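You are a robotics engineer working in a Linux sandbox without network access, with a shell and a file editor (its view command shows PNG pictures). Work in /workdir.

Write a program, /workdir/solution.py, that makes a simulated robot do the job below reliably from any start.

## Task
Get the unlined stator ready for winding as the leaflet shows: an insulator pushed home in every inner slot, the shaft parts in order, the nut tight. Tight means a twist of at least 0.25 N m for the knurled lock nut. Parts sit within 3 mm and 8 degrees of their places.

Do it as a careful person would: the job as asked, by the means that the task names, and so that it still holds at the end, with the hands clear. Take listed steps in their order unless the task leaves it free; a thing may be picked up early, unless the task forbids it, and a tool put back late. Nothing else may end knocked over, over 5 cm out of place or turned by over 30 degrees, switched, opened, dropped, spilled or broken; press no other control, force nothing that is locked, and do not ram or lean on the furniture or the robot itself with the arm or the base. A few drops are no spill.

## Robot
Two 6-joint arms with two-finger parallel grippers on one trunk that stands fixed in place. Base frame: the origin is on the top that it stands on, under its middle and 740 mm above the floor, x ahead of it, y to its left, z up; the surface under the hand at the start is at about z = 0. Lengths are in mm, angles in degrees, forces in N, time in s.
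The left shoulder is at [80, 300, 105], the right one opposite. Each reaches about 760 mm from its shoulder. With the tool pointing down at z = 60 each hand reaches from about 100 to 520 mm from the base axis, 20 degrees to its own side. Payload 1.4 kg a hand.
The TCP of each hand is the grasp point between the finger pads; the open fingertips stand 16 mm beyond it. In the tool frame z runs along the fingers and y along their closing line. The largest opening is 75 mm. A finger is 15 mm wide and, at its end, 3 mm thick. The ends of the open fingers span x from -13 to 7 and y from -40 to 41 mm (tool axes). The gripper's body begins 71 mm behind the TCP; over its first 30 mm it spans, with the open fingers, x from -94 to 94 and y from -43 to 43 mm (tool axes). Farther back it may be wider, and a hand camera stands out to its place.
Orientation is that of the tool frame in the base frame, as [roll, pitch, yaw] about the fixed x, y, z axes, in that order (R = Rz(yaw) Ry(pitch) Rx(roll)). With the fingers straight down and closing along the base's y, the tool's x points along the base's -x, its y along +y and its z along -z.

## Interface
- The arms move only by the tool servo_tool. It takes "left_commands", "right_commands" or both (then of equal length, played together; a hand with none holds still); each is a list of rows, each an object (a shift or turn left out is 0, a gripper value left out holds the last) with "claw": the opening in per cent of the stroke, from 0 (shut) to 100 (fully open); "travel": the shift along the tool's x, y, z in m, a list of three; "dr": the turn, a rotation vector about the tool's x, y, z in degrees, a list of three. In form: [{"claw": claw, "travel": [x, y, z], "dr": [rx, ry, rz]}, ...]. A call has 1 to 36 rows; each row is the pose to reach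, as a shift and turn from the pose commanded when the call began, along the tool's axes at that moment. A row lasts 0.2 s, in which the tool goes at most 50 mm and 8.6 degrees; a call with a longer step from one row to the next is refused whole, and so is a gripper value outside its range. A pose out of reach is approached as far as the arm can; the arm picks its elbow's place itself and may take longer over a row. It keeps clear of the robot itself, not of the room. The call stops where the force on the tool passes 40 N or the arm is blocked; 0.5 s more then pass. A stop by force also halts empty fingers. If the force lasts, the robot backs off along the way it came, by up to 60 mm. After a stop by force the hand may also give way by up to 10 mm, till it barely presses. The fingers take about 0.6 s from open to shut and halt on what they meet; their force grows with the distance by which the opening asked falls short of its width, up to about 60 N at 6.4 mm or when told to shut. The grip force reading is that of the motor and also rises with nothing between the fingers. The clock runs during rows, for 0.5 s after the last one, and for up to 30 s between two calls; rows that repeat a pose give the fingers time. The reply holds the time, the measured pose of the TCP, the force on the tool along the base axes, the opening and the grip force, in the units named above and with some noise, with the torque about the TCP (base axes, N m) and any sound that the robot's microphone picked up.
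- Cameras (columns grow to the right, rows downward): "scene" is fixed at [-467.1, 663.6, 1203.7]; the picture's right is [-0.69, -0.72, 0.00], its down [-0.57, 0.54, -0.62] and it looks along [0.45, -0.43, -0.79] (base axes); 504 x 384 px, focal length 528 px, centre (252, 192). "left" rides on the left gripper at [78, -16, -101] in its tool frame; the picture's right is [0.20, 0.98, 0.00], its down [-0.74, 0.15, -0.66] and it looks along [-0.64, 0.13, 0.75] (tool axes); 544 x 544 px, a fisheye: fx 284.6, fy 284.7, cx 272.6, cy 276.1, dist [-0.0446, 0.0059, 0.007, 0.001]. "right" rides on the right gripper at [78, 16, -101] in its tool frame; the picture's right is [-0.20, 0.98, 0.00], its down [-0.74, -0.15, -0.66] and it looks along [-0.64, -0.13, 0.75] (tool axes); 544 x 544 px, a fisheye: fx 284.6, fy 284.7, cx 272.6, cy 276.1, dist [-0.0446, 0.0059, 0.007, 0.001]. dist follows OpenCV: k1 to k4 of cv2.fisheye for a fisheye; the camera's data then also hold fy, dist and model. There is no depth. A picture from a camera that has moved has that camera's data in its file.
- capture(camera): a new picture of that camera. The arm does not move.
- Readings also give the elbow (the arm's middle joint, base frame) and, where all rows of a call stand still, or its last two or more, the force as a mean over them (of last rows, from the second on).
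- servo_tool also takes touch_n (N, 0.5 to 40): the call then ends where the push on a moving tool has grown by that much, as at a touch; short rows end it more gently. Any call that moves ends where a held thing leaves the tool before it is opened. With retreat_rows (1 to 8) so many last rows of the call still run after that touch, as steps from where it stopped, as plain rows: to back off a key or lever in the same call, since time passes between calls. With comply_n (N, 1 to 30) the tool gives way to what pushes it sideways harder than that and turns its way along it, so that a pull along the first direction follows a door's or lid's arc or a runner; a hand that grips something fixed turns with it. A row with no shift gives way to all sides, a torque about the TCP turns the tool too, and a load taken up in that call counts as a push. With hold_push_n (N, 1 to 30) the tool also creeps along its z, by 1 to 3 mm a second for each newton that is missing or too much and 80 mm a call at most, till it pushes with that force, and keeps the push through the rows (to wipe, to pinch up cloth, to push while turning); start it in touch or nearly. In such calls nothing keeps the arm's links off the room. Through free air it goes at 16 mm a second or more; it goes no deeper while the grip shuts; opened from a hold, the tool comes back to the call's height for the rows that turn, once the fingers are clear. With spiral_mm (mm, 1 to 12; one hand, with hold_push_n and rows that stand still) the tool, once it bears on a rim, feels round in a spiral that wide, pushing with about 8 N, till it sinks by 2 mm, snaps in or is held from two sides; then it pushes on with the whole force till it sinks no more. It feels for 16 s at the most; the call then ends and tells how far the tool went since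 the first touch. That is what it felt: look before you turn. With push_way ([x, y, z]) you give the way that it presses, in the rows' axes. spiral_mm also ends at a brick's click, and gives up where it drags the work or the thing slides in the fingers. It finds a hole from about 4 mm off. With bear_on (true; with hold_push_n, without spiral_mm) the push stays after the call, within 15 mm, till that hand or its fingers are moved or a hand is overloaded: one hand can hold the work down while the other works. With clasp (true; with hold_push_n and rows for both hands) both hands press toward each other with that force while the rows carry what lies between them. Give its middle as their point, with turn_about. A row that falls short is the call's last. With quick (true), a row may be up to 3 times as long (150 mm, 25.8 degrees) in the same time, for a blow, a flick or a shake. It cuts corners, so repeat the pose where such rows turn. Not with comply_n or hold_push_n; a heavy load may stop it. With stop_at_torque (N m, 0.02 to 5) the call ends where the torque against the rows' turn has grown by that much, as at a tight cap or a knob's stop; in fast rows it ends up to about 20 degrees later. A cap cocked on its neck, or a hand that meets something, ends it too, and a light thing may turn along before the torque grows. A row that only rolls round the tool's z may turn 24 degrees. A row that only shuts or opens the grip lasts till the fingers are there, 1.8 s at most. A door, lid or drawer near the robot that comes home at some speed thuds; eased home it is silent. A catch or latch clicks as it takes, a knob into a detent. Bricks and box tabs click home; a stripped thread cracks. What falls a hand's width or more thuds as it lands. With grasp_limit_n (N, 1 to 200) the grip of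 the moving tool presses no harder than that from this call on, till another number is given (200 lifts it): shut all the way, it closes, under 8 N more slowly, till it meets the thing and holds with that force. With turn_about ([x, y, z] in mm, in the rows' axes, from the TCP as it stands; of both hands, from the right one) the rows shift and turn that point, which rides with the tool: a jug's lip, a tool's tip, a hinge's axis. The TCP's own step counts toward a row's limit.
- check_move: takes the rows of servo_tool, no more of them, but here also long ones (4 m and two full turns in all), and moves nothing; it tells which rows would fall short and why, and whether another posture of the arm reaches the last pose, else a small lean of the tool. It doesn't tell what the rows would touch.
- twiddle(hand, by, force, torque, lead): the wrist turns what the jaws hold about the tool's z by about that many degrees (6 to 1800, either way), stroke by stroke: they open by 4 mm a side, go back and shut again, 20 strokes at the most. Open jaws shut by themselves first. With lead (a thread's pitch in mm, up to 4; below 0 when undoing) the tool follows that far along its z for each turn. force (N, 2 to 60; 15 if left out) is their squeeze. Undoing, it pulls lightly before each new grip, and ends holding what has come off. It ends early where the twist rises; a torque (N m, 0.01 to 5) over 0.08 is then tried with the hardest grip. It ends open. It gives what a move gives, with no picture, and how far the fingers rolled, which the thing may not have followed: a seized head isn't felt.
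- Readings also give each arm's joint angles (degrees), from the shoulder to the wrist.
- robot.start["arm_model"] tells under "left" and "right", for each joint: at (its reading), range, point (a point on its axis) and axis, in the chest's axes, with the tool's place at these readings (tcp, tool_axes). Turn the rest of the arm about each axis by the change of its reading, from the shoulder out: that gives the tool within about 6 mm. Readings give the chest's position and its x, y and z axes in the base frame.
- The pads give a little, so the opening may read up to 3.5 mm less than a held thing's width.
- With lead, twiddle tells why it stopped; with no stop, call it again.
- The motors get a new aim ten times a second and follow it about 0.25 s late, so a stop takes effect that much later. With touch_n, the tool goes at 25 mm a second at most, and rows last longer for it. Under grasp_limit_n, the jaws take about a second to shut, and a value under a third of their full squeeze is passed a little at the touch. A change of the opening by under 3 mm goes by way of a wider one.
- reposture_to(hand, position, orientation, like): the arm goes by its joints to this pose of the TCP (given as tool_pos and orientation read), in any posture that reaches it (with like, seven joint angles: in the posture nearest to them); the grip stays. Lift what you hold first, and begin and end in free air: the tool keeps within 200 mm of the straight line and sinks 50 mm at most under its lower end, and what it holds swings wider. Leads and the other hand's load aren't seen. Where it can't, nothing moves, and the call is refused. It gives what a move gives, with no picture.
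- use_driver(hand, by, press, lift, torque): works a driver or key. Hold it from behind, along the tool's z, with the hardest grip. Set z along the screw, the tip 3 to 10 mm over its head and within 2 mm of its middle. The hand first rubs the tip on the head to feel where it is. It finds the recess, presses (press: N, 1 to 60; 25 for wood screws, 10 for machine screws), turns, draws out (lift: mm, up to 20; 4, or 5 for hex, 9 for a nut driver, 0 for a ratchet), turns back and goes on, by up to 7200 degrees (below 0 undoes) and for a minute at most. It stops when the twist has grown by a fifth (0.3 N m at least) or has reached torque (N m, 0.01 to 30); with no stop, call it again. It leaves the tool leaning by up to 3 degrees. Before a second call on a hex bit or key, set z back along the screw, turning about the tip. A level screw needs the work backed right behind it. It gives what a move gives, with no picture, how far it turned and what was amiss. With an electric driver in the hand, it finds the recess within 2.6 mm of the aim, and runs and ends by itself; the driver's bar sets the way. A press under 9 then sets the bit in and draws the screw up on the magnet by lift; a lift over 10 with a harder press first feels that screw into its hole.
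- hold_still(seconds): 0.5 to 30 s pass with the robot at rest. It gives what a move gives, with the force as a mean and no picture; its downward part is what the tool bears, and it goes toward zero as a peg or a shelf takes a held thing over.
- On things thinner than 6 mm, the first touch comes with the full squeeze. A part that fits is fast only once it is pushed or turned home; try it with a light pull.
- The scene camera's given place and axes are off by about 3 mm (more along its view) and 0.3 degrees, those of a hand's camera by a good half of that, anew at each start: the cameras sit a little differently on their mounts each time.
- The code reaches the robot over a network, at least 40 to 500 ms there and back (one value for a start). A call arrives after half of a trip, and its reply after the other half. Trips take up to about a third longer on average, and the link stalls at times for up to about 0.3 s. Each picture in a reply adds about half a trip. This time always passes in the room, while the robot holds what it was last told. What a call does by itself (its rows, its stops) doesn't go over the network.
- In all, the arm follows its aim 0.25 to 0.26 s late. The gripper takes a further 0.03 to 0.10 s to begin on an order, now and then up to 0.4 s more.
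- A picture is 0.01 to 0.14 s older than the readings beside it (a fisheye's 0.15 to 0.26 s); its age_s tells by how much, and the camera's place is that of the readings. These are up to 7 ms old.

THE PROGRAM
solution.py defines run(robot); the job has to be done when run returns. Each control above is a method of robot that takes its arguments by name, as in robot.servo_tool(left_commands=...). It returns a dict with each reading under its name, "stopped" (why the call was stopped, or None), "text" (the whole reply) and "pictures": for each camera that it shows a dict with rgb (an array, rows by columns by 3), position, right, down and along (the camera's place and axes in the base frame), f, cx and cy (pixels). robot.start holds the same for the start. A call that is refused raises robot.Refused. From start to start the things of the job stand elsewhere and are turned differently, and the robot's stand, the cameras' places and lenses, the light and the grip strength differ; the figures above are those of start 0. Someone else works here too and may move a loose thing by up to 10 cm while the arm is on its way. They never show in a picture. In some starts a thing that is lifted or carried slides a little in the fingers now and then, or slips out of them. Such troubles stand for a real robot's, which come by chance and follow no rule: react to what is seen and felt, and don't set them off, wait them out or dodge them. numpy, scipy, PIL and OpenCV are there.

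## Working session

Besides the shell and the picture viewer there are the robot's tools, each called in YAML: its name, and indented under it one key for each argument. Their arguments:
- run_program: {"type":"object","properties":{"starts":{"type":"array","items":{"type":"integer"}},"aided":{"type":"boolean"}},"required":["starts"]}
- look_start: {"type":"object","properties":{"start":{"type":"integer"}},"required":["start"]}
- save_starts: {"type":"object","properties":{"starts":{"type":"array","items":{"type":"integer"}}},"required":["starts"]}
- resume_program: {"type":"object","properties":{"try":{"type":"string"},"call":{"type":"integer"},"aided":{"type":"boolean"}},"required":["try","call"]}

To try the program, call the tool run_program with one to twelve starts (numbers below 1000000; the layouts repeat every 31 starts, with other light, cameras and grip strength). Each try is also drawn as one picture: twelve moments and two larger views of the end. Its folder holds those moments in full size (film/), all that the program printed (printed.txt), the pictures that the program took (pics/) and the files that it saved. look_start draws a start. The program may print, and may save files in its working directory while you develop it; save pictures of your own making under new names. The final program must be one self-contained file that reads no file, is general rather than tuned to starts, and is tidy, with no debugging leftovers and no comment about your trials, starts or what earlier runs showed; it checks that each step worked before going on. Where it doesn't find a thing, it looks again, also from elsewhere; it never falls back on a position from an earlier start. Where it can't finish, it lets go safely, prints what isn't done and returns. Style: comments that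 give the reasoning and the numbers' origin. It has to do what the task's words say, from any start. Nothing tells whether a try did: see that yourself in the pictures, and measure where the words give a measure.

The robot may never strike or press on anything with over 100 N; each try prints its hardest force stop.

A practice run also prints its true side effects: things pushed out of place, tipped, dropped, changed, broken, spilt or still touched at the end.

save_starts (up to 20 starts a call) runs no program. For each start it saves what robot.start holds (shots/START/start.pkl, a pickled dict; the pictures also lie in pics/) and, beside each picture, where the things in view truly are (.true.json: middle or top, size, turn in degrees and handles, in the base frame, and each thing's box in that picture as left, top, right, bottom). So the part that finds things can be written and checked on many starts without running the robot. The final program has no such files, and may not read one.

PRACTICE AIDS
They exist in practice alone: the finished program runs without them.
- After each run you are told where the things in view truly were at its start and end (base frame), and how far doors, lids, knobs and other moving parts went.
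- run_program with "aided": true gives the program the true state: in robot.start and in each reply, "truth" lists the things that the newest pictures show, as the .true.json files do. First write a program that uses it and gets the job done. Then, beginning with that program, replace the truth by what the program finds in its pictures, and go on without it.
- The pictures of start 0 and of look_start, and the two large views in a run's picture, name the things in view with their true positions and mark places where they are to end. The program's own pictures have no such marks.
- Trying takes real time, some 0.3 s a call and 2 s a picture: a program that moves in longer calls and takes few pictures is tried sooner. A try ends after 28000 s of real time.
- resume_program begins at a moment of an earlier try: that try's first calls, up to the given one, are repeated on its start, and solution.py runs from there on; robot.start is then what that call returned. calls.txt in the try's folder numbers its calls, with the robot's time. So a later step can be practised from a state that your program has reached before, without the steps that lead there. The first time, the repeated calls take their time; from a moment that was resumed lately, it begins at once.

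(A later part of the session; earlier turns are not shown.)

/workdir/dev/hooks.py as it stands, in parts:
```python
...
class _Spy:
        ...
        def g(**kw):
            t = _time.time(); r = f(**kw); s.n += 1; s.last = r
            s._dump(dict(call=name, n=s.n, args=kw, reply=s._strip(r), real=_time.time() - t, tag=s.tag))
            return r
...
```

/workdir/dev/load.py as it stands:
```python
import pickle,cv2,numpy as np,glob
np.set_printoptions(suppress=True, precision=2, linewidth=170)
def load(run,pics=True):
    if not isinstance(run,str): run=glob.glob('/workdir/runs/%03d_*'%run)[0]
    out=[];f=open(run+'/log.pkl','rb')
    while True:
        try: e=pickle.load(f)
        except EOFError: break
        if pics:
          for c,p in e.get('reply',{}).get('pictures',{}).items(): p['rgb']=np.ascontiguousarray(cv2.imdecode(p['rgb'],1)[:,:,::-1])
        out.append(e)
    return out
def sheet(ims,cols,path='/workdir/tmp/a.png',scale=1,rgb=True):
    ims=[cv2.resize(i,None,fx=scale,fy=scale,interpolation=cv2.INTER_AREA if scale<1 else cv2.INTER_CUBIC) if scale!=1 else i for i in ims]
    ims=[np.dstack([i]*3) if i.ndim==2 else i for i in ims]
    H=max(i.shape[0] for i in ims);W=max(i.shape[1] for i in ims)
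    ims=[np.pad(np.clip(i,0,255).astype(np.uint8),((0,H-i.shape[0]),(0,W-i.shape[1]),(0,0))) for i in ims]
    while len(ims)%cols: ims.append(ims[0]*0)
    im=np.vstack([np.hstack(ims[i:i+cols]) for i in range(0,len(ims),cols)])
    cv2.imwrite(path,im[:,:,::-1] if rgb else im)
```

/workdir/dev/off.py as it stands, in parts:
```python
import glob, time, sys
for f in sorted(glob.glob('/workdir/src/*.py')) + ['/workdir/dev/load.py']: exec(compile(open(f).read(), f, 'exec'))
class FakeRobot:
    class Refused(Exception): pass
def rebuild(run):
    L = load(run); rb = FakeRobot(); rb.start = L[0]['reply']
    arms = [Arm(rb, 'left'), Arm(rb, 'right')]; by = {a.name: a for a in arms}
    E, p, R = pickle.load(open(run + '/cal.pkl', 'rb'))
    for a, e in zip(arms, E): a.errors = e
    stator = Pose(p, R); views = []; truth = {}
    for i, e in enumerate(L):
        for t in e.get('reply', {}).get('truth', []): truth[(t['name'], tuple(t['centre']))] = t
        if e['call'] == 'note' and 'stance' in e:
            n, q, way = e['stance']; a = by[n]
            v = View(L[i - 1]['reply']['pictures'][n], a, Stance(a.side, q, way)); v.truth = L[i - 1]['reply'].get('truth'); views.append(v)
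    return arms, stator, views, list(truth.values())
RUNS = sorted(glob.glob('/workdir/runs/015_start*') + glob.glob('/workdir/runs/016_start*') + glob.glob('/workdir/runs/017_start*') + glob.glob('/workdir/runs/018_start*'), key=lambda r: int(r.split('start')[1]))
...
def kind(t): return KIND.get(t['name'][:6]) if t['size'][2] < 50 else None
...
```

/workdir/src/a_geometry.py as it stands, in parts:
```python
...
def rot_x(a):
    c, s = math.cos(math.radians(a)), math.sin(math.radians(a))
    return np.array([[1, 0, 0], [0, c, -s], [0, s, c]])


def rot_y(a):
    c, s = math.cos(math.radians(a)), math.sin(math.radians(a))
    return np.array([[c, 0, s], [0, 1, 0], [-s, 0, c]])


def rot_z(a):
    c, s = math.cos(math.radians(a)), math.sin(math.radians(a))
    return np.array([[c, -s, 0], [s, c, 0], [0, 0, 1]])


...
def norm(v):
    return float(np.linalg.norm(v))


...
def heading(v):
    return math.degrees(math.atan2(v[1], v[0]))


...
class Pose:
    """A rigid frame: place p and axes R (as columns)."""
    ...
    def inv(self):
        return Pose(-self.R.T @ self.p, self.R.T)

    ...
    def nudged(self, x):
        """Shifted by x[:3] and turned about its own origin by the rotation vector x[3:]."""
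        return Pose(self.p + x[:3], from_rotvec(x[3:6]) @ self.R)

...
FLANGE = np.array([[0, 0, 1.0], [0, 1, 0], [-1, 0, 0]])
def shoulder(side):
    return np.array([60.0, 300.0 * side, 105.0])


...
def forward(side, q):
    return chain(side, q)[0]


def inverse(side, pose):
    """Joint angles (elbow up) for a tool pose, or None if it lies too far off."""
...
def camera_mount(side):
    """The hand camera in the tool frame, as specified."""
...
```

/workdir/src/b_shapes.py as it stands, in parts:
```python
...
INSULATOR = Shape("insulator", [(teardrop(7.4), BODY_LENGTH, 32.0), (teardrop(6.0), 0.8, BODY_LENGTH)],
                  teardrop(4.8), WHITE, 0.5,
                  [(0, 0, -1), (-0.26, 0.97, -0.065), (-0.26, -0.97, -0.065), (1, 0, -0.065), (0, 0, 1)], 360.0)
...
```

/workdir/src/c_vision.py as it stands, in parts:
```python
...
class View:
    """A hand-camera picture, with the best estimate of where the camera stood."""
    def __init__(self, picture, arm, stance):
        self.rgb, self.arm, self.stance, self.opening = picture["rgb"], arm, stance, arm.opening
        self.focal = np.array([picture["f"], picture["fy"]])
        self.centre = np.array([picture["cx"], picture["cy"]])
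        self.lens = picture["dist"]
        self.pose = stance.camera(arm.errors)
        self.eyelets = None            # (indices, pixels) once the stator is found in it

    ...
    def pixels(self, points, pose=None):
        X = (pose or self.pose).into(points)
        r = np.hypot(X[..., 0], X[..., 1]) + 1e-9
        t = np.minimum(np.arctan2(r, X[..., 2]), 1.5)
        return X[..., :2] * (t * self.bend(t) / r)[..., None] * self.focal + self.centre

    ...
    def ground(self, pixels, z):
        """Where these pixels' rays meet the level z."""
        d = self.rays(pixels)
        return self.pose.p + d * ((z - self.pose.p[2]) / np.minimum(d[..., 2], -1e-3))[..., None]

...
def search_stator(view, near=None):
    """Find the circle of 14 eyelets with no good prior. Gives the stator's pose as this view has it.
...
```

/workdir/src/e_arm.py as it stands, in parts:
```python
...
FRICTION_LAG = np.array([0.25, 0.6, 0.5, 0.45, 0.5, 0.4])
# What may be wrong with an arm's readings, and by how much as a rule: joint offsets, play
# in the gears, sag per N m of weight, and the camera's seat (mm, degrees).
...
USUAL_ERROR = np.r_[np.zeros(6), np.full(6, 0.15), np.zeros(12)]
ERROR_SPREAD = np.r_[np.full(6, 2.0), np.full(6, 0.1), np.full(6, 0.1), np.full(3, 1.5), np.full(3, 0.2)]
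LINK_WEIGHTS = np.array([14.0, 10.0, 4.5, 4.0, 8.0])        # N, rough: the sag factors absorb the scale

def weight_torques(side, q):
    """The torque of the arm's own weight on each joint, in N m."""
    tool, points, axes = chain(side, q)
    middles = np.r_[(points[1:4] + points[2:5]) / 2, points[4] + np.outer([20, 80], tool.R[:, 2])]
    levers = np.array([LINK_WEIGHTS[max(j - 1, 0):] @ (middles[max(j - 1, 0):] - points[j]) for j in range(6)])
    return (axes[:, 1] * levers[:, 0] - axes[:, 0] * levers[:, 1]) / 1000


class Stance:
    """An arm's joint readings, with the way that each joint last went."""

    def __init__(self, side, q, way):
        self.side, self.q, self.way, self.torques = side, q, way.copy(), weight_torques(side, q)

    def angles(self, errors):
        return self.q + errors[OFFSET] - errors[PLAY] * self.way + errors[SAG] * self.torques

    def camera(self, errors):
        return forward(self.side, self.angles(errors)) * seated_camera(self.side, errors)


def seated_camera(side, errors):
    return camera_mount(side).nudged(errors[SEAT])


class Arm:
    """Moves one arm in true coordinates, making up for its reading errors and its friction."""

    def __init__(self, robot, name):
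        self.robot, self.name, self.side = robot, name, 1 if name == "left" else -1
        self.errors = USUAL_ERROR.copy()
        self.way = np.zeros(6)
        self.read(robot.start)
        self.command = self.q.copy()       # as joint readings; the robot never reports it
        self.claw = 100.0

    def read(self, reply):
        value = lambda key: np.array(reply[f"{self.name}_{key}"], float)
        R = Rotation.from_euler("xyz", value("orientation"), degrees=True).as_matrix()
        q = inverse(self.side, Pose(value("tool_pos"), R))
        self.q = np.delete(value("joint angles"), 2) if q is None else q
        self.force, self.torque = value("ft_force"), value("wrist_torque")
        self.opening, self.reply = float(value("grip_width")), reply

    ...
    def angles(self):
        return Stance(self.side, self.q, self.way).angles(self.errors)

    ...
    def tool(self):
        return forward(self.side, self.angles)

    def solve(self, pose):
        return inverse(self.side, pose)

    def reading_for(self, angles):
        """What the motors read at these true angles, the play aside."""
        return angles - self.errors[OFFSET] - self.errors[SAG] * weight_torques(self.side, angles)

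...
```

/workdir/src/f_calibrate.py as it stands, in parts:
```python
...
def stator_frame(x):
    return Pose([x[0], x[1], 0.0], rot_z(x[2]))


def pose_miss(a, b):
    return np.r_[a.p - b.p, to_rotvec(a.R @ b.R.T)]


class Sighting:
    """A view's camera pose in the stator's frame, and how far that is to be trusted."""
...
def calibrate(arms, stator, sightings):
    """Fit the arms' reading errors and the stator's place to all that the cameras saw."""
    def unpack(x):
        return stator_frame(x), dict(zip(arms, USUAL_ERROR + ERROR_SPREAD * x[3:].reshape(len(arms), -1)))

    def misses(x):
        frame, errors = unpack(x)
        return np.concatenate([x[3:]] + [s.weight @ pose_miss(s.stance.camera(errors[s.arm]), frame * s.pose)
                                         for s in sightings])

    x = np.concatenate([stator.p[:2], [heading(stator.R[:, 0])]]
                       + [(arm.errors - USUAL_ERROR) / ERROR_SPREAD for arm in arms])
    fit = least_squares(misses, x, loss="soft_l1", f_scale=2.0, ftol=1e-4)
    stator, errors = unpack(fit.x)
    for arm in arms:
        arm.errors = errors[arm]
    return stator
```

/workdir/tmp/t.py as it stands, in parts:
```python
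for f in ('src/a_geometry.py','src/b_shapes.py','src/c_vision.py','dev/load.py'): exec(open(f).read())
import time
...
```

```bash
cd /workdir && cat > tmp/gen.py <<'EOF'
exec(open('dev/off.py').read())
obs=pickle.load(open('tmp/obs.pkl','rb'))
def chain2(side,q,L):
    R1 = rot_z(-side * q[0])
    p2 = shoulder(side) + (20+L[0]) * R1[:, 0]
    p3 = p2 + (264+L[1]) * (R1 @ rot_y(q[1]))[:, 2]
    p4 = p3 + R1 @ rot_y(q[1] + q[2] - 90) @ [245+L[2], L[3], 60]
    R4 = R1 @ rot_y(q[1] + q[2] + q[3] - 90)
    p5 = p4 + (74+L[4]) * R4[:, 0]
    R5 = R4 @ rot_z(side * (q[4] - 90))
    R6 = R5 @ rot_x(-side * q[5])
    return Pose(p5 + R6 @ [166.3, 0, -44], R6 @ FLANGE)
SP=np.r_[np.full(6,3.),np.full(6,.15),np.full(6,.15),np.full(3,2.),np.full(3,.3),np.full(3,15.),np.full(2,1.5),np.full(5,0.01),np.full(6,.0001)]
import sys
mode=sys.argv[1]
if 'L' in mode: SP[29:34]=3
if 'G' in mode: SP[34:40]=0.01
if 'n' in mode: SP[24:29]=0.001
def cam(side,st,e):
    q=st.angles(e)+e[34:40]*(st.q-[0,0,90,60,90,0])
    sh=shoulder(side)
    B=Pose(sh).nudged(np.r_[e[24:29],0])*Pose(-sh)
    return B*chain2(side,q,e[29:34])*seated_camera(side,e)
U=np.r_[USUAL_ERROR,np.zeros(16)]
class V(View):
    def __init__(s,k): s.focal,s.centre,s.lens=k
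for run,(O,S,sp) in obs.items():
  for name,side in (('left',1),('right',-1)):
    o=[x for x in O if x[0]==name and x[4]>0.6 and kind(x[3]) is INSULATOR and x[3]['tilt']<5]
    groups={}
    for x in o: groups.setdefault(tuple(x[1]),[]).append(x)
    G=[(Stance(side,g[0][1],g[0][2]),np.array([x[3]['centre'] for x in g]),np.array([x[5] for x in g]),V(g[0][8])) for g in groups.values()]
    ss=[(Stance(side,s[1],s[2]),Pose(s[3],s[4]),s[5]) for s in S if s[0]==name]
    def parts(x):
        e=U+SP*x[3:]; fr=stator_frame(x)
        a=[ (v.pixels(P,cam(side,st,e))-uv).ravel()/0.7 for st,P,uv,v in G]
        b=[w@pose_miss(cam(side,st,e),fr*P) for st,P,w in ss]
        return x[3:],np.concatenate(a+[[]]),np.concatenate(b+[[]])
    x=np.r_[sp[:2],0,np.zeros(40)]
    # stator yaw from the first sighting
    if ss:
        fr=cam(side,ss[0][0],U)*ss[0][1].inv(); x[2]=heading(fr.R[:,0])
    f=least_squares(lambda x:np.concatenate(parts(x)),x,loss='soft_l1',f_scale=2,ftol=1e-4,x_scale='jac')
    e=U+SP*f.x[3:];p,a,b=parts(f.x)
    print(run[-6:],name[0],len(o),len(ss),'px %.2f s %.2f'%(np.median(abs(a))*.7*1.48,np.median(abs(b))*1.48),'st',f.x[:3],'base',e[24:29],'off',e[:6],'seat',e[18:24])
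    if 'v' in mode: print('        play',e[6:12],'sag',e[12:18],'L',e[29:34],'G',e[34:40]*100)
EOF
time python3 tmp/gen.py v
```

```text
start0 l 45 10 px 0.57 s 0.82 st [284.9   89.7    0.04] base [ 5.22 -1.55 -2.56 -0.16 -0.47] off [0.78 0.01 0.28 1.33 2.62 2.88] seat [ 0.57  0.22 -1.38 -0.14 -0.01 -0.04]
        play [ 0.1   0.08  0.07 -0.03  0.11  0.02] sag [-0.    0.05 -0.05  0.1   0.14  0.  ] L [-0. -0. -0. -0.  0.] G [-0.  0. -0. -0. -0. -0.]
start0 r 51 7 px 0.42 s 0.66 st [285.32  91.06   0.04] base [-0.89 -1.1   2.57 -0.54 -0.51] off [-0.43 -0.44  0.79 -0.94 -1.91 -0.65] seat [ 3.03 -0.31 -3.85 -0.08 -0.13  0.02]
        play [0.15 0.07 0.06 0.03 0.14 0.06] sag [ 0.    0.05  0.07  0.02  0.09 -0.  ] L [ 0.  0.  0. -0.  0.] G [ 0. -0.  0. -0. -0.  0.]
start1 l 43 10 px 0.58 s 0.86 st [284.54  39.42  -0.17] base [-0.97  2.8  -1.01  0.11 -0.69] off [-0.29  0.8  -0.55  0.1  -2.05  1.22] seat [ 3.42  0.38 -0.64  0.03 -0.08 -0.05]
        play [0.11 0.05 0.02 0.02 0.12 0.01] sag [-0.    0.01  0.05  0.09  0.09 -0.  ] L [ 0.  0.  0. -0.  0.] G [-0. -0.  0. -0. -0.  0.]
start1 r 61 10 px 0.58 s 0.79 st [285.21  40.8    0.07] base [ 8.3  -0.53 -4.14 -0.13 -0.87] off [-0.08  0.41 -0.42  2.51 -0.75 -0.33] seat [ 0.02  0.11 -1.21  0.   -0.27 -0.01]
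        play [0.06 0.05 0.   0.04 0.08 0.05] sag [-0.    0.04 -0.01  0.11  0.11 -0.  ] L [ 0.  0.  0. -0.  0.] G [ 0. -0.  0. -0. -0.  0.]
start3 l 51 10 px 0.59 s 0.72 st [285.35 189.28   0.02] base [ 9.23  1.71 -1.35  0.34 -0.7 ] off [-0.76  0.12  0.75  1.76 -2.61 -0.51] seat [ 0.17  2.69 -3.42 -0.16 -0.1  -0.1 ]
        play [0.11 0.08 0.02 0.05 0.04 0.03] sag [ 0.    0.05 -0.06 -0.    0.24  0.  ] L [ 0.  0.  0. -0.  0.] G [-0.  0. -0.  0. -0. -0.]
start3 r 29 6 px 0.53 s 0.47 st [285.37 190.36   0.  ] base [ 0.45  0.32  0.54 -0.64 -1.35] off [-0.32  0.79 -0.11  0.17 -1.67 -4.57] seat [-0.4   0.46 -1.61 -0.28 -0.19 -0.06]
        play [ 0.1  -0.04 -0.04 -0.    0.04  0.04] sag [ 0.    0.01  0.03  0.06  0.05 -0.  ] L [-0.  0. -0.  0. -0.] G [ 0.  0.  0. -0. -0.  0.]
start4 l 54 12 px 0.53 s 0.83 st [235.24 139.91   0.  ] base [ 6.19  3.27 -3.38  0.15 -1.05] off [-0.09  0.54 -0.29  1.16 -0.6   2.13] seat [-0.77  2.   -1.07 -0.18 -0.07 -0.1 ]
        play [0.13 0.06 0.03 0.01 0.07 0.03] sag [ 0.    0.05  0.07 -0.01  0.12  0.  ] L [ 0.  0.  0. -0. -0.] G [ 0.  0.  0.  0. -0. -0.]
start4 r 24 8 px 0.37 s 0.96 st [235.21 140.37  -0.02] base [-18.7    4.16   2.43  -0.67  -0.49] off [ 0.22 -0.6   0.12 -4.81  0.8  -2.15] seat [ 0.89  1.07 -3.16 -0.2  -0.28 -0.06]
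        play [ 0.08  0.05 -0.02  0.02  0.1  -0.03] sag [-0.    0.06  0.07  0.19 -0.01  0.  ] L [ 0.  0.  0.  0. -0.] G [ 0.  0.  0. -0.  0. -0.]
start5 l 41 12 px 0.49 s 0.70 st [285.6  -10.73  -0.12] base [-4.4   0.64 -2.13 -0.14 -0.31] off [ 0.26  0.1  -0.77 -0.42  0.68  1.2 ] seat [-2.07 -0.99 -0.22 -0.03 -0.05  0.05]
        play [ 0.13  0.06 -0.02  0.03  0.06  0.05] sag [-0.    0.05  0.04  0.09  0.13  0.  ] L [0. 0. 0. 0. 0.] G [-0.  0.  0. -0. -0. -0.]
start5 r 43 10 px 0.51 s 0.85 st [285.74  -9.81   0.02] base [ 1.17 -2.91 -2.76 -0.18 -1.01] off [-0.57  0.4  -0.25  0.14 -2.63 -0.8 ] seat [-1.28 -0.6  -1.79 -0.02 -0.3   0.01]
        play [0.06 0.06 0.01 0.04 0.1  0.02] sag [0.   0.02 0.04 0.09 0.03 0.  ] L [ 0.  0.  0.  0. -0.] G [-0.  0. -0. -0. -0. -0.]
start6 l 41 10 px 0.64 s 0.95 st [285.09 -10.68  -0.14] base [-16.71   2.26   0.15  -0.04  -0.39] off [ 0.13  0.27 -0.69 -3.63 -0.04  2.06] seat [ 1.76 -0.12 -3.09 -0.26 -0.19 -0.02]
        play [ 0.07  0.   -0.01  0.02  0.08  0.01] sag [ 0.   -0.    0.08  0.16  0.14  0.  ] L [ 0.  0.  0. -0. -0.] G [-0. -0.  0. -0. -0. -0.]
start6 r 60 10 px 0.61 s 1.16 st [285.29  -9.82   0.03] base [ 5.4  -5.44 -1.28 -0.3  -1.15] off [-0.46  0.49  0.25  0.98 -2.71  2.21] seat [ 3.64  2.48 -2.47 -0.02 -0.07 -0.06]
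        play [ 0.09  0.   -0.01  0.02  0.1  -0.03] sag [-0.    0.03  0.01  0.2   0.14  0.  ] L [ 0.  0.  0. -0.  0.] G [ 0.  0.  0. -0. -0. -0.]
start7 l 42 10 px 0.57 s 0.63 st [284.76  39.55  -0.03] base [ 9.08 -3.06 -2.05 -0.12 -0.99] off [ 0.57  0.68  0.22  1.73  2.03 -0.46] seat [-0.29  1.75  0.93  0.02 -0.16 -0.07]
        play [0.13 0.05 0.02 0.01 0.08 0.08] sag [-0.    0.02  0.04  0.24  0.11 -0.  ] L [ 0.  0.  0. -0.  0.] G [-0. -0.  0. -0. -0. -0.]
start7 r 20 11 px 0.40 s 0.73 st [286.1   40.41   0.09] base [-24.51  -5.29   3.37  -0.31   0.01] off [ 0.38 -0.35 -0.45 -6.02 -0.11  2.75] seat [ 1.12  0.92 -5.47 -0.16 -0.   -0.01]
        play [ 0.02  0.    0.02  0.    0.01 -0.02] sag [-0.    0.04  0.1  -0.03  0.08 -0.  ] L [ 0.  0.  0. -0. -0.] G [-0.  0.  0.  0. -0. -0.]
start8 l 49 10 px 0.59 s 0.87 st [285.16  39.98  -0.11] base [-11.43  -0.07  -0.76   0.13  -0.54] off [-0.26  0.6  -0.68 -2.38 -0.42  0.76] seat [ 3.19  1.02  0.11 -0.12 -0.21 -0.07]
        play [0.14 0.06 0.05 0.01 0.08 0.05] sag [-0.    0.    0.04  0.13  0.12  0.  ] L [ 0.  0. -0. -0. -0.] G [ 0. -0.  0. -0. -0. -0.]
start8 r 45 8 px 0.51 s 1.02 st [285.5   40.45   0.05] base [18.8   4.41 -3.09 -0.22 -1.26] off [ 0.17  0.78  0.75  4.22  1.16 -2.4 ] seat [-1.03 -1.72 -0.8  -0.02 -0.15  0.05]
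        play [ 0.1   0.07  0.01  0.05  0.11 -0.02] sag [-0.    0.02 -0.02  0.19  0.05 -0.  ] L [ 0.  0. -0.  0. -0.] G [ 0.  0.  0. -0. -0. -0.]
real	0m39.724s
user	0m54.342s
sys	0m0.155s
```

```bash
cd /workdir && cat > tmp/gen2.py <<'EOF'
exec(open('tmp/gen.py').read().split("for run,(O,S,sp)")[0])
HOME=np.array([0.5,25.1,74.5,81,89.3,0.5])
SP[:6]=[.6,.6,.6,3,2,2.5]; SP[24:27]=3; SP[27:29]=0.5; SP[6:12]=.05; SP[12:18]=.08
if 'n' in mode: SP[27:29]=0.01
def cam(side,st,e):
    q=st.angles(e)+e[34:40]*(st.q-HOME)
    sh=shoulder(side)
    B=Pose(sh).nudged(np.r_[e[24:27]+forward(side,HOME).p-forward(side,HOME+e[:6]).p,e[27:29],0])*Pose(-sh)
    return B*chain2(side,q,e[29:34])*seated_camera(side,e)
D=[]
for run,(O,S,sp) in obs.items():
  for name,side in (('left',1),('right',-1)):
    o=[x for x in O if x[0]==name and x[4]>0.6 and kind(x[3]) is INSULATOR and x[3]['tilt']<5]
    groups={}
    for x in o: groups.setdefault(tuple(x[1]),[]).append(x)
    G=[(Stance(side,g[0][1],g[0][2]),np.array([x[3]['centre'] for x in g]),np.array([x[5] for x in g]),V(g[0][8])) for g in groups.values()]
    ss=[(Stance(side,s[1],s[2]),Pose(s[3],s[4]),s[5]) for s in S if s[0]==name]
    fr=cam(side,ss[0][0],U)*ss[0][1].inv()
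    D.append([run,side,G,ss,np.r_[sp[:2],heading(fr.R[:,0]),np.zeros(40)]])
U[6:12]=[.1,.05,.02,.02,.1,.03];U[12:18]=[0,.03,.03,.1,.1,0]
free=np.nonzero(np.r_[1,1,1,SP>0.011])[0]
if 'G' in mode: free=np.r_[free,37:43]
for it in range(3):
  E=[];H=0;g=0;cost=0
  for d in D:
    run,side,G,ss,x0=d
    def parts(y):
        x=x0.copy();x[free]=y
        e=U+SP*x[3:]; fr=stator_frame(x)
        a=[ (v.pixels(P,cam(side,st,e))-uv).ravel()/0.6 for st,P,uv,v in G]
        b=[w@pose_miss(cam(side,st,e),fr*P) for st,P,w in ss]
        return x[3:],np.concatenate(a+[[]]),np.concatenate(b+[[]])
    f=least_squares(lambda x:np.concatenate(parts(x)),x0[free],loss='soft_l1',f_scale=2,ftol=1e-4,x_scale='jac')
    x0[free]=f.x;e=U+SP*x0[3:];p,a,b=parts(f.x);E.append(e);cost+=f.cost
    C=np.linalg.inv(f.jac.T@f.jac)[3:,3:];H=H+np.eye(len(C))-C;g=g+f.x[3:]
    if it==2: print(run[-6:],side,'px %.2f s %.2f'%(np.median(abs(a))*.6*1.48,np.median(abs(b))*1.48),'st',f.x[:3],'base',e[24:29],'off',e[:6],'seat',e[18:24])
  step=np.linalg.solve(H+np.eye(len(H))*0.7,g); 
  k=free[3:]-3
  step[:6]=0
  U[k]+=SP[k]*step
  for d in D: d[4][free[3:]]-=step
  print(it,cost,'\nmean',U[:24].reshape(4,6),U[24:],'\nstd',np.std(E,0)[:24].reshape(4,6),np.std(E,0)[24:])
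EOF
(python3 tmp/gen2.py v > tmp/g1.txt & python3 tmp/gen2.py vn > tmp/g2.txt; wait); tail -n 25 tmp/g1.txt; tail -n 9 tmp/g2.txt
```

```text
start0 1 px 0.60 s 1.35 st [284.78  89.77   0.03] base [ 5.87  0.39 11.51 -0.55 -0.9 ] off [ 0.69 -0.02 -0.78  0.35  2.51  2.34] seat [ 0.42 -0.73  7.82 -0.16 -0.07 -0.47]
start0 -1 px 0.55 s 1.26 st [285.32  91.26   0.07] base [ 5.52  0.08  9.66  0.35 -0.88] off [-0.42  0.53 -0.73 -1.06 -1.8  -0.23] seat [ 3.69 -1.09  6.93 -0.05 -0.26 -0.41]
start1 1 px 0.57 s 1.28 st [284.64  39.42  -0.2 ] base [ 6.25 -1.22  8.99 -0.37 -1.03] off [-0.3   0.62 -0.53 -1.3  -1.99  0.68] seat [ 3.25 -0.71  8.85  0.   -0.16 -0.47]
start1 -1 px 0.49 s 1.40 st [285.17  40.72   0.05] base [ 2.54  0.88  5.6   0.23 -1.08] off [-0.14  0.14 -0.39  1.6  -0.77  0.04] seat [ 0.4  -0.63  5.34  0.02 -0.33 -0.44]
start3 1 px 0.68 s 1.01 st [285.05 189.2   -0.07] base [ 8.64 -0.27 12.98  0.07 -1.18] off [-0.74 -0.01 -0.69  0.56 -2.52 -1.03] seat [ 0.46  1.89  4.91 -0.12 -0.21 -0.54]
start3 -1 px 0.54 s 0.98 st [285.29 190.21  -0.05] base [ 9.03 -2.19  3.92  0.87 -1.64] off [-0.33  1.7  -1.52 -1.09 -1.39 -4.22] seat [ 0.24  0.    6.94 -0.15 -0.32 -0.54]
start4 1 px 0.60 s 0.97 st [235.2  139.95  -0.04] base [10.52  1.17  9.38 -0.07 -1.3 ] off [-0.14  0.37 -1.95  0.69 -0.63  1.61] seat [-0.8   0.97  6.25 -0.19 -0.12 -0.53]
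start4 -1 px 0.58 s 0.98 st [235.   140.69   0.06] base [ 6.08  0.61  9.03  0.55 -0.99] off [ 0.22  0.29 -0.85 -5.3   0.75 -1.83] seat [ 1.56  0.23  6.72 -0.16 -0.42 -0.5 ]
start5 1 px 0.57 s 0.95 st [285.52 -10.64  -0.11] base [ 4.95 -0.03  9.46 -0.44 -0.47] off [ 0.33 -0.23 -1.14 -1.18  0.74  0.72] seat [-2.2  -1.83  6.4  -0.03 -0.1  -0.39]
start5 -1 px 0.55 s 1.33 st [285.77  -9.83   0.03] base [ 4.62  0.69  6.84  0.39 -1.3 ] off [-0.55 -0.05 -0.39 -0.59 -2.51 -0.41] seat [-0.88 -1.46  5.98 -0.02 -0.38 -0.42]
start6 1 px 0.55 s 1.18 st [284.74 -10.77  -0.1 ] base [ 9.64  0.15  9.75 -0.3  -0.62] off [ 0.11  0.28 -1.84 -4.73 -0.01  1.62] seat [ 1.51 -1.01  4.86 -0.28 -0.23 -0.46]
start6 -1 px 0.53 s 1.39 st [285.31  -9.77  -0.  ] base [ 3.31  1.57  5.54  0.09 -1.35] off [-0.41  0.32 -0.26  0.67 -2.58  2.66] seat [ 3.93  1.64  4.76 -0.01 -0.15 -0.49]
start7 1 px 0.57 s 1.19 st [284.63  39.59  -0.07] base [ 6.79  0.63  8.67 -0.42 -1.27] off [ 0.52  0.46 -0.6   0.99  1.98 -0.96] seat [-0.4   0.87 10.24  0.06 -0.2  -0.5 ]
start7 -1 px 0.44 s 0.87 st [285.9   40.22   0.06] base [ 8.07  0.02 15.1   0.11 -0.25] off [ 0.34 -0.56 -1.12 -6.87 -0.1   3.11] seat [ 1.36  0.29  1.86 -0.09 -0.09 -0.45]
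start8 1 px 0.60 s 1.12 st [285.25  39.88  -0.09] base [ 4.74  0.23  9.27 -0.26 -0.81] off [-0.22  0.25 -0.98 -3.   -0.35  0.31] seat [ 2.98  0.06  9.64 -0.12 -0.23 -0.5 ]
start8 -1 px 0.60 s 1.34 st [285.58  40.49   0.  ] base [ 2.02 -0.26  4.99  0.23 -1.49] off [ 0.12  0.65  0.14  3.73  1.2  -1.94] seat [-0.59 -2.55  7.94 -0.01 -0.25 -0.4 ]
2 3091.549795748121 
mean [[  0.     0.     0.     0.     0.     0.  ]
 [ -0.22  -0.1    0.37  -0.75   1.68  -0.35]
 [ -0.    -0.49   3.12  10.31 -48.08  -0.  ]
 [ -8.18  -2.38 -85.08   0.1    0.58  -0.98]] [112.27   2.55  -1.2   -2.22   4.49   0.     0.     0.     0.     0.     0.     0.     0.     0.     0.     0.  ] 
std [[0.39 0.48 0.55 2.67 1.56 1.86]
 [0.03 0.03 0.03 0.03 0.04 0.04]
 [0.   0.03 0.09 0.52 0.03 0.  ]
 [1.74 1.19 2.01 0.09 0.1  0.05]] [2.43 0.87 2.85 0.39 0.36 0.   0.   0.   0.   0.   0.   0.   0.   0.   0.   0.  ]
2 2385.7532925195314 
mean [[ 0.    0.    0.    0.    0.    0.  ]
 [ 0.07  0.02 -0.03  0.11  0.09 -0.02]
 [ 0.   -0.06 -0.02 -1.61 -1.28 -0.  ]
 [ 0.03 -1.19 -8.7  -0.15 -0.04 -0.77]] [  2.98   1.24 -13.71   0.     0.     0.     0.     0.     0.     0.     0.     0.     0.     0.     0.     0.  ] 
std [[0.38 0.21 0.98 3.12 1.56 1.85]
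 [0.03 0.04 0.05 0.03 0.03 0.06]
 [0.   0.04 0.1  0.15 0.02 0.  ]
 [1.77 1.12 1.55 0.12 0.1  0.05]] [2.3  2.39 1.67 0.   0.   0.   0.   0.   0.   0.   0.   0.   0.   0.   0.   0.  ]
```

```bash
cd /workdir && sed -i "s/return x\[3:\],np.concatenate(a+\[\[\]\]),np.concatenate(b+\[\[\]\])/rb=lambda r:r\/(1+(r\/2.5)**2)**0.25;return x[3:],rb(np.concatenate(a+[[]])),rb(np.concatenate(b+[[]]))/; s/,loss='soft_l1',f_scale=2,ftol=1e-4,x_scale='jac')/,ftol=1e-5,method='lm')/; s/step=np.linalg.solve(H+np.eye(len(H))\*0.7,g); /step=np.linalg.solve(H+np.diag(np.r_[np.full(6,30.),np.full(len(H)-6,0.5)]),g)/; /step\[:6\]=0/d" tmp/gen2.py && export OMP_NUM_THREADS=1 && (python3 tmp/gen2.py v > tmp/g1.txt & python3 tmp/gen2.py vn > tmp/g2.txt; wait); tail -n 25 tmp/g1.txt; tail -n 9 tmp/g2.txt
```

```text
start0 1 px 0.51 s 0.91 st [284.96  89.81   0.05] base [-0.63  0.11 -1.62 -0.27 -0.61] off [0.72 0.12 0.17 1.22 2.57 2.39] seat [ 0.46 -0.76 -0.12 -0.16 -0.04 -0.49]
start0 -1 px 0.41 s 0.77 st [285.27  90.99   0.04] base [-0.13  1.41 -0.49 -0.25 -0.61] off [-0.4   0.11  0.47 -0.65 -1.87 -0.19] seat [ 3.22 -1.25 -2.23 -0.07 -0.17 -0.41]
start1 1 px 0.54 s 0.79 st [284.6   39.46  -0.17] base [ 0.15 -1.92 -3.02  0.01 -0.76] off [-0.3   0.7   0.06 -0.28 -2.05  0.74] seat [ 3.3  -0.62  0.48  0.02 -0.11 -0.5 ]
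start1 -1 px 0.50 s 0.89 st [285.23  40.79   0.06] base [-0.74  1.2  -2.59 -0.05 -0.92] off [-0.09  0.38 -0.02  2.19 -0.77  0.11] seat [ 0.2  -0.78 -0.37  0.01 -0.29 -0.45]
start3 1 px 0.53 s 0.67 st [285.35 189.32   0.01] base [ 0.48 -0.59 -0.92  0.26 -0.81] off [-0.75  0.17  0.53  1.61 -2.59 -0.98] seat [ 0.18  1.72 -2.   -0.15 -0.13 -0.56]
start3 -1 px 0.45 s 0.54 st [285.29 190.36  -0.01] base [ 0.36 -0.17 -3.32 -0.39 -1.38] off [-0.31  0.79  0.19 -0.21 -1.6  -4.11] seat [-0.16 -0.45 -0.66 -0.26 -0.21 -0.54]
start4 1 px 0.48 s 0.64 st [235.26 139.93  -0.  ] base [ 1.85  0.89 -3.95  0.1  -1.1 ] off [-0.1   0.5   0.09  0.99 -0.61  1.67] seat [-0.84  1.03  0.33 -0.19 -0.09 -0.55]
start4 -1 px 0.34 s 1.08 st [235.09 140.34  -0.01] base [ 0.65  1.62 -0.46 -0.32 -0.66] off [ 0.23 -0.11  0.35 -4.99  0.77 -1.72] seat [ 1.17  0.11 -2.37 -0.19 -0.32 -0.51]
start5 1 px 0.47 s 0.65 st [285.59 -10.69  -0.12] base [-0.76  0.39 -1.14 -0.23 -0.37] off [ 0.27  0.07 -0.11 -0.75  0.68  0.76] seat [-2.15 -1.88  0.57 -0.03 -0.07 -0.39]
start5 -1 px 0.50 s 0.89 st [285.76  -9.77   0.03] base [ 1.03  1.19 -3.18 -0.07 -1.06] off [-0.55  0.28  0.18 -0.11 -2.6  -0.36] seat [-1.13 -1.54 -0.58 -0.03 -0.32 -0.43]
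start6 1 px 0.57 s 0.87 st [285.09 -10.67  -0.13] base [ 0.01  0.16 -2.02 -0.11 -0.47] off [ 0.1   0.24 -0.07 -3.93 -0.06  1.6 ] seat [ 1.67 -1.04 -2.27 -0.26 -0.21 -0.47]
start6 -1 px 0.55 s 1.10 st [285.31  -9.8    0.02] base [ 0.54  1.77 -2.98 -0.24 -1.18] off [-0.45  0.47  0.3   0.93 -2.7   2.65] seat [ 3.78  1.54 -1.57 -0.02 -0.09 -0.5 ]
start7 1 px 0.56 s 0.70 st [284.76  39.62  -0.03] base [ 1.31  0.37 -3.77 -0.16 -1.01] off [ 0.56  0.6   0.25  1.67  2.03 -0.91] seat [-0.42  0.83  1.91  0.02 -0.16 -0.51]
start7 -1 px 0.44 s 0.87 st [286.01  40.33   0.08] base [ 0.69  0.02  0.87 -0.17 -0.12] off [ 0.38 -0.19  0.2  -6.2  -0.12  3.19] seat [ 1.35  0.02 -4.72 -0.14 -0.04 -0.45]
start8 1 px 0.48 s 0.70 st [285.18  40.    -0.1 ] base [ 0.35 -0.06 -2.93  0.03 -0.6 ] off [-0.24  0.47 -0.06 -2.71 -0.4   0.32] seat [ 3.04  0.07  1.46 -0.12 -0.22 -0.51]
start8 -1 px 0.49 s 0.91 st [285.54  40.4    0.02] base [-0.5   0.28 -3.46 -0.24 -1.26] off [ 0.14  0.66  0.42  4.31  1.15 -1.95] seat [-0.91 -2.67  0.28 -0.02 -0.16 -0.4 ]
2 843.5250710950869 
mean [[-0.04  0.24  0.14 -0.32 -0.37  0.14]
 [ 0.1   0.04  0.01  0.01  0.06  0.01]
 [ 0.    0.04  0.01  0.32  0.7  -0.  ]
 [ 0.81 -0.6  -0.58 -0.1  -0.17 -0.6 ]] [ 0.18  0.5  -2.24 -0.13 -0.82  0.    0.    0.    0.    0.    0.    0.    0.    0.    0.    0.  ] 
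std [[0.4  0.28 0.19 2.7  1.6  1.84]
 [0.02 0.02 0.02 0.02 0.03 0.02]
 [0.   0.02 0.02 0.03 0.02 0.  ]
 [1.74 1.19 1.64 0.09 0.09 0.05]] [0.72 0.9  1.36 0.16 0.33 0.   0.   0.   0.   0.   0.   0.   0.   0.   0.   0.  ]
2 1639.1059990148528 
mean [[ 0.18 -0.1  -0.2  -0.13 -0.06  0.24]
 [ 0.07  0.03  0.01 -0.01  0.07 -0.03]
 [-0.    0.05  0.08  0.24  0.29 -0.  ]
 [ 0.44 -0.66 -1.66 -0.1  -0.14 -0.64]] [2.16 0.46 1.28 0.   0.   0.   0.   0.   0.   0.   0.   0.   0.   0.   0.   0.  ] 
std [[0.39 0.23 0.25 2.74 1.56 1.88]
 [0.03 0.04 0.04 0.02 0.03 0.05]
 [0.   0.02 0.03 0.04 0.02 0.  ]
 [1.74 1.13 1.53 0.11 0.11 0.06]] [1.07 2.25 0.91 0.   0.   0.   0.   0.   0.   0.   0.   0.   0.   0.   0.   0.  ]
```

```bash
cd /workdir && python3 - <<'EOF'
s=open('tmp/gen2.py').read()
s=s.replace("""    B=Pose(sh).nudged(np.r_[e[24:27]+forward(side,HOME).p-forward(side,HOME+e[:6]).p,e[27:29],0])*Pose(-sh)
""","""    B=Pose(HP[side]).nudged(np.r_[e[24:29],0])*Pose(-forward(side,HS[side].angles(e)).p)
""")
s=s.replace("def cam(","HS={k:Stance(k,HOME,np.zeros(6)) for k in (1,-1)};HP={k:forward(k,HOME).p for k in (1,-1)}\ndef cam(")
s=s.replace("U[6:12]=[.1,.05,.02,.02,.1,.03];U[12:18]=[0,.03,.03,.1,.1,0]","U[6:12]=[.1,.05,.02,.02,.06,.02];U[12:18]=[0,.04,.02,.3,.6,0];U[28]=-0.8;SP[15:17]=0.2;SP[21:24]=0.15;SP[13:15]=0.06")
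s=s.replace("np.full(6,30.),np.full(len(H)-6,0.5)]","np.full(6,30.),np.full(12,0.5),np.full(6,20.),np.full(len(H)-24,0.5)]")
s=s.replace("'seat',e[18:24])","'seat',e[18:21],'sag',e[13:17])")
open('tmp/gen2.py','w').write(s)
EOF
export OMP_NUM_THREADS=1 && (python3 tmp/gen2.py v > tmp/g1.txt & python3 tmp/gen2.py vLG > tmp/g2.txt; wait); tail -n 25 tmp/g1.txt; tail -n 9 tmp/g2.txt
```

```text
start0 1 px 0.52 s 0.89 st [284.96  89.82   0.05] base [-0.2  -0.14  0.01 -0.29 -0.63] off [0.72 0.13 0.15 1.2  2.57 2.86] seat [0.61 0.26 0.38] sag [ 0.06 -0.02  0.3   0.87]
start0 -1 px 0.43 s 0.78 st [285.27  91.01   0.04] base [-0.93  1.07  1.09 -0.24 -0.62] off [-0.41  0.1   0.48 -0.67 -1.87 -0.61] seat [ 3.11 -0.33 -1.86] sag [0.03 0.03 0.31 0.78]
start1 1 px 0.52 s 0.78 st [284.6   39.47  -0.17] base [-0.17 -2.19  0.24 -0.01 -0.79] off [-0.31  0.74  0.1  -0.28 -2.05  1.21] seat [3.43 0.4  0.83] sag [ 0.02 -0.    0.36  0.77]
start1 -1 px 0.49 s 0.90 st [285.22  40.78   0.06] base [-0.5   0.85  0.86 -0.04 -0.93] off [-0.09  0.37  0.    2.17 -0.77 -0.33] seat [ 0.05  0.15 -0.24] sag [ 0.05 -0.02  0.3   0.75]
start3 1 px 0.50 s 0.69 st [285.35 189.33   0.  ] base [ 0.48 -1.    1.09  0.26 -0.83] off [-0.76  0.23  0.31  1.79 -2.59 -0.47] seat [ 0.32  2.84 -1.58] sag [0.06 0.   0.19 0.91]
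start3 -1 px 0.46 s 0.61 st [285.27 190.32  -0.02] base [-0.68 -0.51  2.19 -0.32 -1.4 ] off [-0.3   0.87  0.31 -0.23 -1.6  -4.61] seat [-0.32  0.65 -0.61] sag [0.03 0.02 0.32 0.71]
start4 1 px 0.48 s 0.67 st [235.23 139.94  -0.  ] base [ 1.21  0.49 -0.82  0.09 -1.11] off [-0.1   0.55  0.02  1.1  -0.61  2.18] seat [-0.7   2.12  0.41] sag [0.05 0.01 0.21 0.7 ]
start4 -1 px 0.31 s 0.99 st [235.04 140.35  -0.01] base [-0.07  1.28  0.49 -0.35 -0.65] off [ 0.22 -0.16  0.34 -4.97  0.76 -2.21] seat [ 0.98  1.18 -1.92] sag [0.05 0.03 0.45 0.68]
start5 1 px 0.48 s 0.62 st [285.59 -10.69  -0.12] base [-0.53  0.16 -0.99 -0.23 -0.38] off [ 0.27  0.02 -0.07 -0.8   0.68  1.15] seat [-2.02 -1.05  0.94] sag [ 0.05 -0.01  0.34  0.77]
start5 -1 px 0.51 s 0.86 st [285.76  -9.78   0.03] base [ 0.59  0.86  0.67 -0.07 -1.06] off [-0.56  0.28  0.21 -0.1  -2.6  -0.79] seat [-1.28 -0.65 -0.53] sag [0.04 0.01 0.31 0.65]
start6 1 px 0.56 s 0.92 st [285.06 -10.68  -0.13] base [-0.28 -0.13  0.53 -0.12 -0.48] off [ 0.1   0.24 -0.04 -3.95 -0.06  2.05] seat [ 1.77 -0.02 -1.76] sag [0.01 0.01 0.52 0.83]
start6 -1 px 0.55 s 1.10 st [285.3   -9.82   0.02] base [ 0.07  1.43  1.61 -0.2  -1.2 ] off [-0.45  0.48  0.38  0.9  -2.69  2.17] seat [ 3.65  2.59 -1.23] sag [0.04 0.   0.38 0.78]
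start7 1 px 0.54 s 0.72 st [284.73  39.61  -0.03] base [ 0.35  0.1   0.03 -0.19 -1.04] off [ 0.56  0.64  0.35  1.7   2.02 -0.43] seat [-0.31  1.83  2.41] sag [0.03 0.01 0.46 0.75]
start7 -1 px 0.39 s 0.89 st [286.01  40.39   0.07] base [ 0.4  -0.34 -0.19 -0.19 -0.11] off [ 0.37 -0.28  0.19 -6.3  -0.13  2.75] seat [ 1.26  0.98 -4.37] sag [0.05 0.03 0.18 0.77]
start8 1 px 0.49 s 0.66 st [285.17  40.    -0.1 ] base [ 0.32 -0.38  0.2   0.01 -0.62] off [-0.24  0.47 -0.02 -2.71 -0.4   0.8 ] seat [3.15 1.14 1.88] sag [ 0.02 -0.01  0.39  0.76]
start8 -1 px 0.50 s 0.90 st [285.54  40.37   0.02] base [-0.98 -0.01  1.72 -0.2  -1.27] off [ 0.14  0.7   0.5   4.32  1.15 -2.36] seat [-1.01 -1.82  0.33] sag [ 0.03 -0.01  0.36  0.64]
2 844.0468455049705 
mean [[-0.04  0.24  0.15 -0.31 -0.37  0.15]
 [ 0.1   0.04  0.01  0.01  0.06  0.01]
 [-0.    0.04  0.    0.34  0.76 -0.  ]
 [ 0.66  0.53 -0.36 -0.08 -0.13 -0.01]] [-0.06  0.1   0.53 -0.13 -0.82  0.    0.    0.    0.    0.    0.    0.    0.    0.    0.    0.  ] 
std [[0.4  0.32 0.18 2.72 1.6  2.02]
 [0.02 0.02 0.02 0.02 0.03 0.02]
 [0.   0.01 0.02 0.09 0.07 0.  ]
 [1.74 1.26 1.63 0.09 0.08 0.01]] [0.58 0.89 0.85 0.16 0.34 0.   0.   0.   0.   0.   0.   0.   0.   0.   0.   0.  ]
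2 776.186312350609 
mean [[-0.04  0.14 -0.04  0.45 -0.34  0.12]
 [ 0.1   0.03  0.01  0.01  0.06  0.  ]
 [-0.    0.03 -0.08  0.05  0.54 -0.  ]
 [ 0.75  0.54 -0.17 -0.08 -0.14 -0.01]] [-2.04  0.25  0.04 -0.13 -0.81  3.04  0.77 -0.24 -0.2  -0.46 -0.    0.   -0.   -0.01 -0.   -0.  ] 
std [[0.4  0.25 0.17 2.67 1.62 2.02]
 [0.03 0.02 0.02 0.02 0.03 0.02]
 [0.   0.01 0.01 0.05 0.01 0.  ]
 [1.76 1.3  1.52 0.09 0.09 0.01]] [0.9  0.91 1.05 0.13 0.32 1.1  0.68 0.72 0.8  1.11 0.   0.   0.   0.   0.   0.  ]
```

```bash
cd /workdir && python3 - <<'EOF'
s=open('src/e_arm.py').read()
old=s[s.index("# What may be wrong"):s.index("LINK_WEIGHTS")]
new='''# What may be wrong with an arm's readings, with the usual value and the spread of each, as fitted
# to hand-camera pictures: joint offsets, play in the gears, sag per N m of weight, the camera's
# seat (mm, degrees), and the shift and tilt of the whole arm.
OFFSET, PLAY, SAG, SEAT, FOOT = slice(0, 6), slice(6, 12), slice(12, 18), slice(18, 24), slice(24, 29)
USUAL_ERROR, ERROR_SPREAD = np.array([
    [0.0, 0.25, 0.15, 0.0, 0.0, 0.0], [0.5, 0.4, 0.3, 3.0, 2.2, 2.5],
    [0.1, 0.04, 0.01, 0.01, 0.06, 0.01], [0.04] * 6,
    [0.0, 0.04, 0.0, 0.34, 0.76, 0.0], [0.01, 0.03, 0.04, 0.15, 0.15, 0.01],
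    [0.0] * 6, [1.8, 1.6, 1.8, 0.15, 0.15, 0.15],
    [0.0, 0.0, 0.5, -0.1, -0.55, 0.0], [0.9, 1.1, 1.1, 0.2, 0.25, 1e-3]]).reshape(5, 2, 6).transpose(1, 0, 2).reshape(2, -1)[:, :29]
# The arms were zeroed in this posture: here the errors turn the tool but don't shift it.
HOME = np.array([0.5, 25.1, 74.5, 81.0, 89.3, 0.5])
'''
new='''# What may be wrong with an arm's readings, with the usual value and the spread of each, as fitted
# to hand-camera pictures: joint offsets, play in the gears, sag per N m of weight, the camera's
# seat (mm, degrees), and the shift and tilt of the whole arm.
OFFSET, PLAY, SAG, SEAT, FOOT = slice(0, 6), slice(6, 12), slice(12, 18), slice(18, 24), slice(24, 29)
USUAL_ERROR = np.r_[[0, 0.25, 0.15, 0, 0, 0], [0.1, 0.04, 0.01, 0.01, 0.06, 0.01],
                    [0, 0.04, 0, 0.34, 0.76, 0], [0, 0, 0, 0, 0, 0], [0, 0, 0.5, -0.1, -0.55]]
ERROR_SPREAD = np.r_[[0.5, 0.4, 0.3, 3.0, 2.2, 2.5], [0.04] * 6, [0.01, 0.03, 0.04, 0.15, 0.15, 0.01],
                     [1.8, 1.6, 1.8, 0.15, 0.15, 0.15], [0.9, 1.1, 1.1, 0.2, 0.25]]
# In this posture the errors turn the tool but hardly shift it, as if the arms were zeroed there.
HOME = np.array([0.5, 25.1, 74.5, 81.0, 89.3, 0.5])
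'''
s=s.replace(old,new)
old=s[s.index("class Stance:"):s.index("class Arm:")]
new='''class Stance:
    """An arm's joint readings, with the way that each joint last went."""

    def __init__(self, side, q, way):
        self.side, self.q, self.way, self.torques = side, q, way.copy(), weight_torques(side, q)

    def angles(self, model):
        errors = model.errors
        return self.q + errors[OFFSET] - errors[PLAY] * self.way + errors[SAG] * self.torques

    def camera(self, model):
        return model.foot * forward(self.side, self.angles(model)) * model.seat


class ArmModel:
    """One guess at an arm's reading errors, with the frames that follow from it."""

    def __init__(self, side, errors):
        self.errors, self.seat = errors, camera_mount(side).nudged(errors[SEAT])
        foot = np.r_[errors[FOOT], 0] - [0, 0, 0, 0, errors[OFFSET][1], 0]
        true_home = forward(side, Stance(side, HOME, np.zeros(6)).angles(self))
        self.foot = Pose(forward(side, HOME).p).nudged(foot) * Pose(-true_home.p)


'''
s=s.replace(old,new)
s=s.replace("self.errors = USUAL_ERROR.copy()","self.model = ArmModel(self.side, USUAL_ERROR)")
s=s.replace(".angles(self.errors)",".angles(self.model)")
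s=s.replace("""        return forward(self.side, self.angles)

    def solve(self, pose):
        return inverse(self.side, pose)
""","""        return self.place(self.angles)

    def place(self, angles):
        return self.model.foot * forward(self.side, angles)

    def solve(self, pose):
        return inverse(self.side, self.model.foot.inv() * pose)
""")
s=s.replace("self.errors[","self.model.errors[")
open('src/e_arm.py','w').write(s)
s=open('src/f_calibrate.py').read()
s=s.replace("""        return stator_frame(x), dict(zip(arms, USUAL_ERROR + ERROR_SPREAD * x[3:].reshape(len(arms), -1)))
""","""        errors = USUAL_ERROR + ERROR_SPREAD * x[3:].reshape(len(arms), -1)
        return stator_frame(x), {arm: ArmModel(arm.side, e) for arm, e in zip(arms, errors)}
""").replace("frame, errors = unpack(x)","frame, models = unpack(x)").replace("camera(errors[s.arm])","camera(models[s.arm])").replace("(arm.errors - USUAL","(arm.model.errors - USUAL").replace("stator, errors = unpack","stator, models = unpack").replace("arm.errors = errors[arm]","arm.model = models[arm]")
open('src/f_calibrate.py','w').write(s)
s=open('src/c_vision.py').read()
s=s.replace("stance.camera(arm.errors)","stance.camera(arm.model)")
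open('src/c_vision.py','w').write(s)
s=open('dev/off.py').read()
old=s[s.index("def rebuild"):s.index("RUNS =")]
new='''def rebuild(run, cal=True):
    L = load(run); rb = FakeRobot(); rb.start = L[0]['reply']
    arms = [Arm(rb, 'left'), Arm(rb, 'right')]; by = {a.name: a for a in arms}
    views = []; truth = {}
    for i, e in enumerate(L):
        for t in e.get('reply', {}).get('truth', []): truth[(t['name'], tuple(t['centre']))] = t
        if e['call'] == 'note' and 'stance' in e:
            n, q, way = e['stance']; a = by[n]
            v = View(L[i - 1]['reply']['pictures'][n], a, Stance(a.side, q, way)); v.truth = L[i - 1]['reply'].get('truth'); views.append(v)
    f = run + '/cal2.pkl'
    if not os.path.exists(f):
        stator = None; S = []
        for v in views:
            st = search_stator(v, stator)
            if st is not None: stator = st; S.append(Sighting(v, stator))
        stator = calibrate(arms, stator, S)
        pickle.dump(([a.model.errors for a in arms], stator.p, stator.R), open(f, 'wb'))
    E, p, R = pickle.load(open(f, 'rb'))
    for a, e in zip(arms, E): a.model = ArmModel(a.side, e)
    for v in views: v.pose = v.stance.camera(v.arm.model)
    return arms, Pose(p, R), views, list(truth.values())
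'''
s=s.replace(old,new).replace("import glob, time, sys","import glob, time, sys, os")
open('dev/off.py','w').write(s)
EOF
cat > tmp/v4.py <<'EOF'
exec(open('dev/off.py').read())
obs=pickle.load(open('tmp/obs.pkl','rb'))
for run in RUNS:
    t0=time.time();arms,stator,views,truth=rebuild(run)
    out=[]
    for a in arms:
        E=[]
        for x in obs[run][0]:
            if x[0]==a.name and x[4]>0.6 and kind(x[3]) is INSULATOR and x[3]['tilt']<5:
                v=[v for v in views if v.arm is a and np.allclose(v.stance.q,x[1])][0]
                E.append(v.ground(x[5],x[3]['centre'][2])-x[3]['centre'])
        E=np.array(E)[:,:2];out+=[a.name,np.median(E,0),'p50/90',np.percentile(np.linalg.norm(E,axis=1),[50,90])]
    print(run[-6:],'%.1f'%(time.time()-t0),stator.p[:2],'%.2f'%heading(stator.R[:,0]),*out)
EOF
python3 tmp/v4.py
```

```text
start0 5.3 [285.38  89.57] 0.25 left [0.06 0.16] p50/90 [1.13 2.55] right [ 0.46 -0.46] p50/90 [1.69 2.84]
start1 4.4 [285.75  41.02] -0.03 left [1.14 1.01] p50/90 [1.73 3.23] right [0.67 0.74] p50/90 [1.41 2.99]
start3 4.3 [284.22 190.53] 0.07 left [-0.92  1.51] p50/90 [1.89 2.8 ] right [-0.33  1.23] p50/90 [1.74 2.34]
start4 4.4 [234.01 139.33] 0.07 left [-0.76 -0.54] p50/90 [1.41 2.32] right [-0.53 -0.36] p50/90 [1.17 2.66]
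start5 4.6 [286.07 -10.75] -0.06 left [ 0.8 -0.4] p50/90 [1.37 2.57] right [-0.04  0.  ] p50/90 [1.3  2.34]
start6 5.9 [285.69 -10.42] 0.01 left [ 0.73 -0.21] p50/90 [1.01 2.5 ] right [ 0.29 -0.71] p50/90 [1.35 2.74]
start7 3.9 [284.92  40.6 ] 0.27 left [-0.08  0.52] p50/90 [1.24 2.16] right [-0.87  0.11] p50/90 [1.14 2.33]
start8 4.1 [285.5   40.11] 0.08 left [ 0.5 -0.1] p50/90 [1.3  2.05] right [0.29 0.27] p50/90 [0.99 2.04]
```

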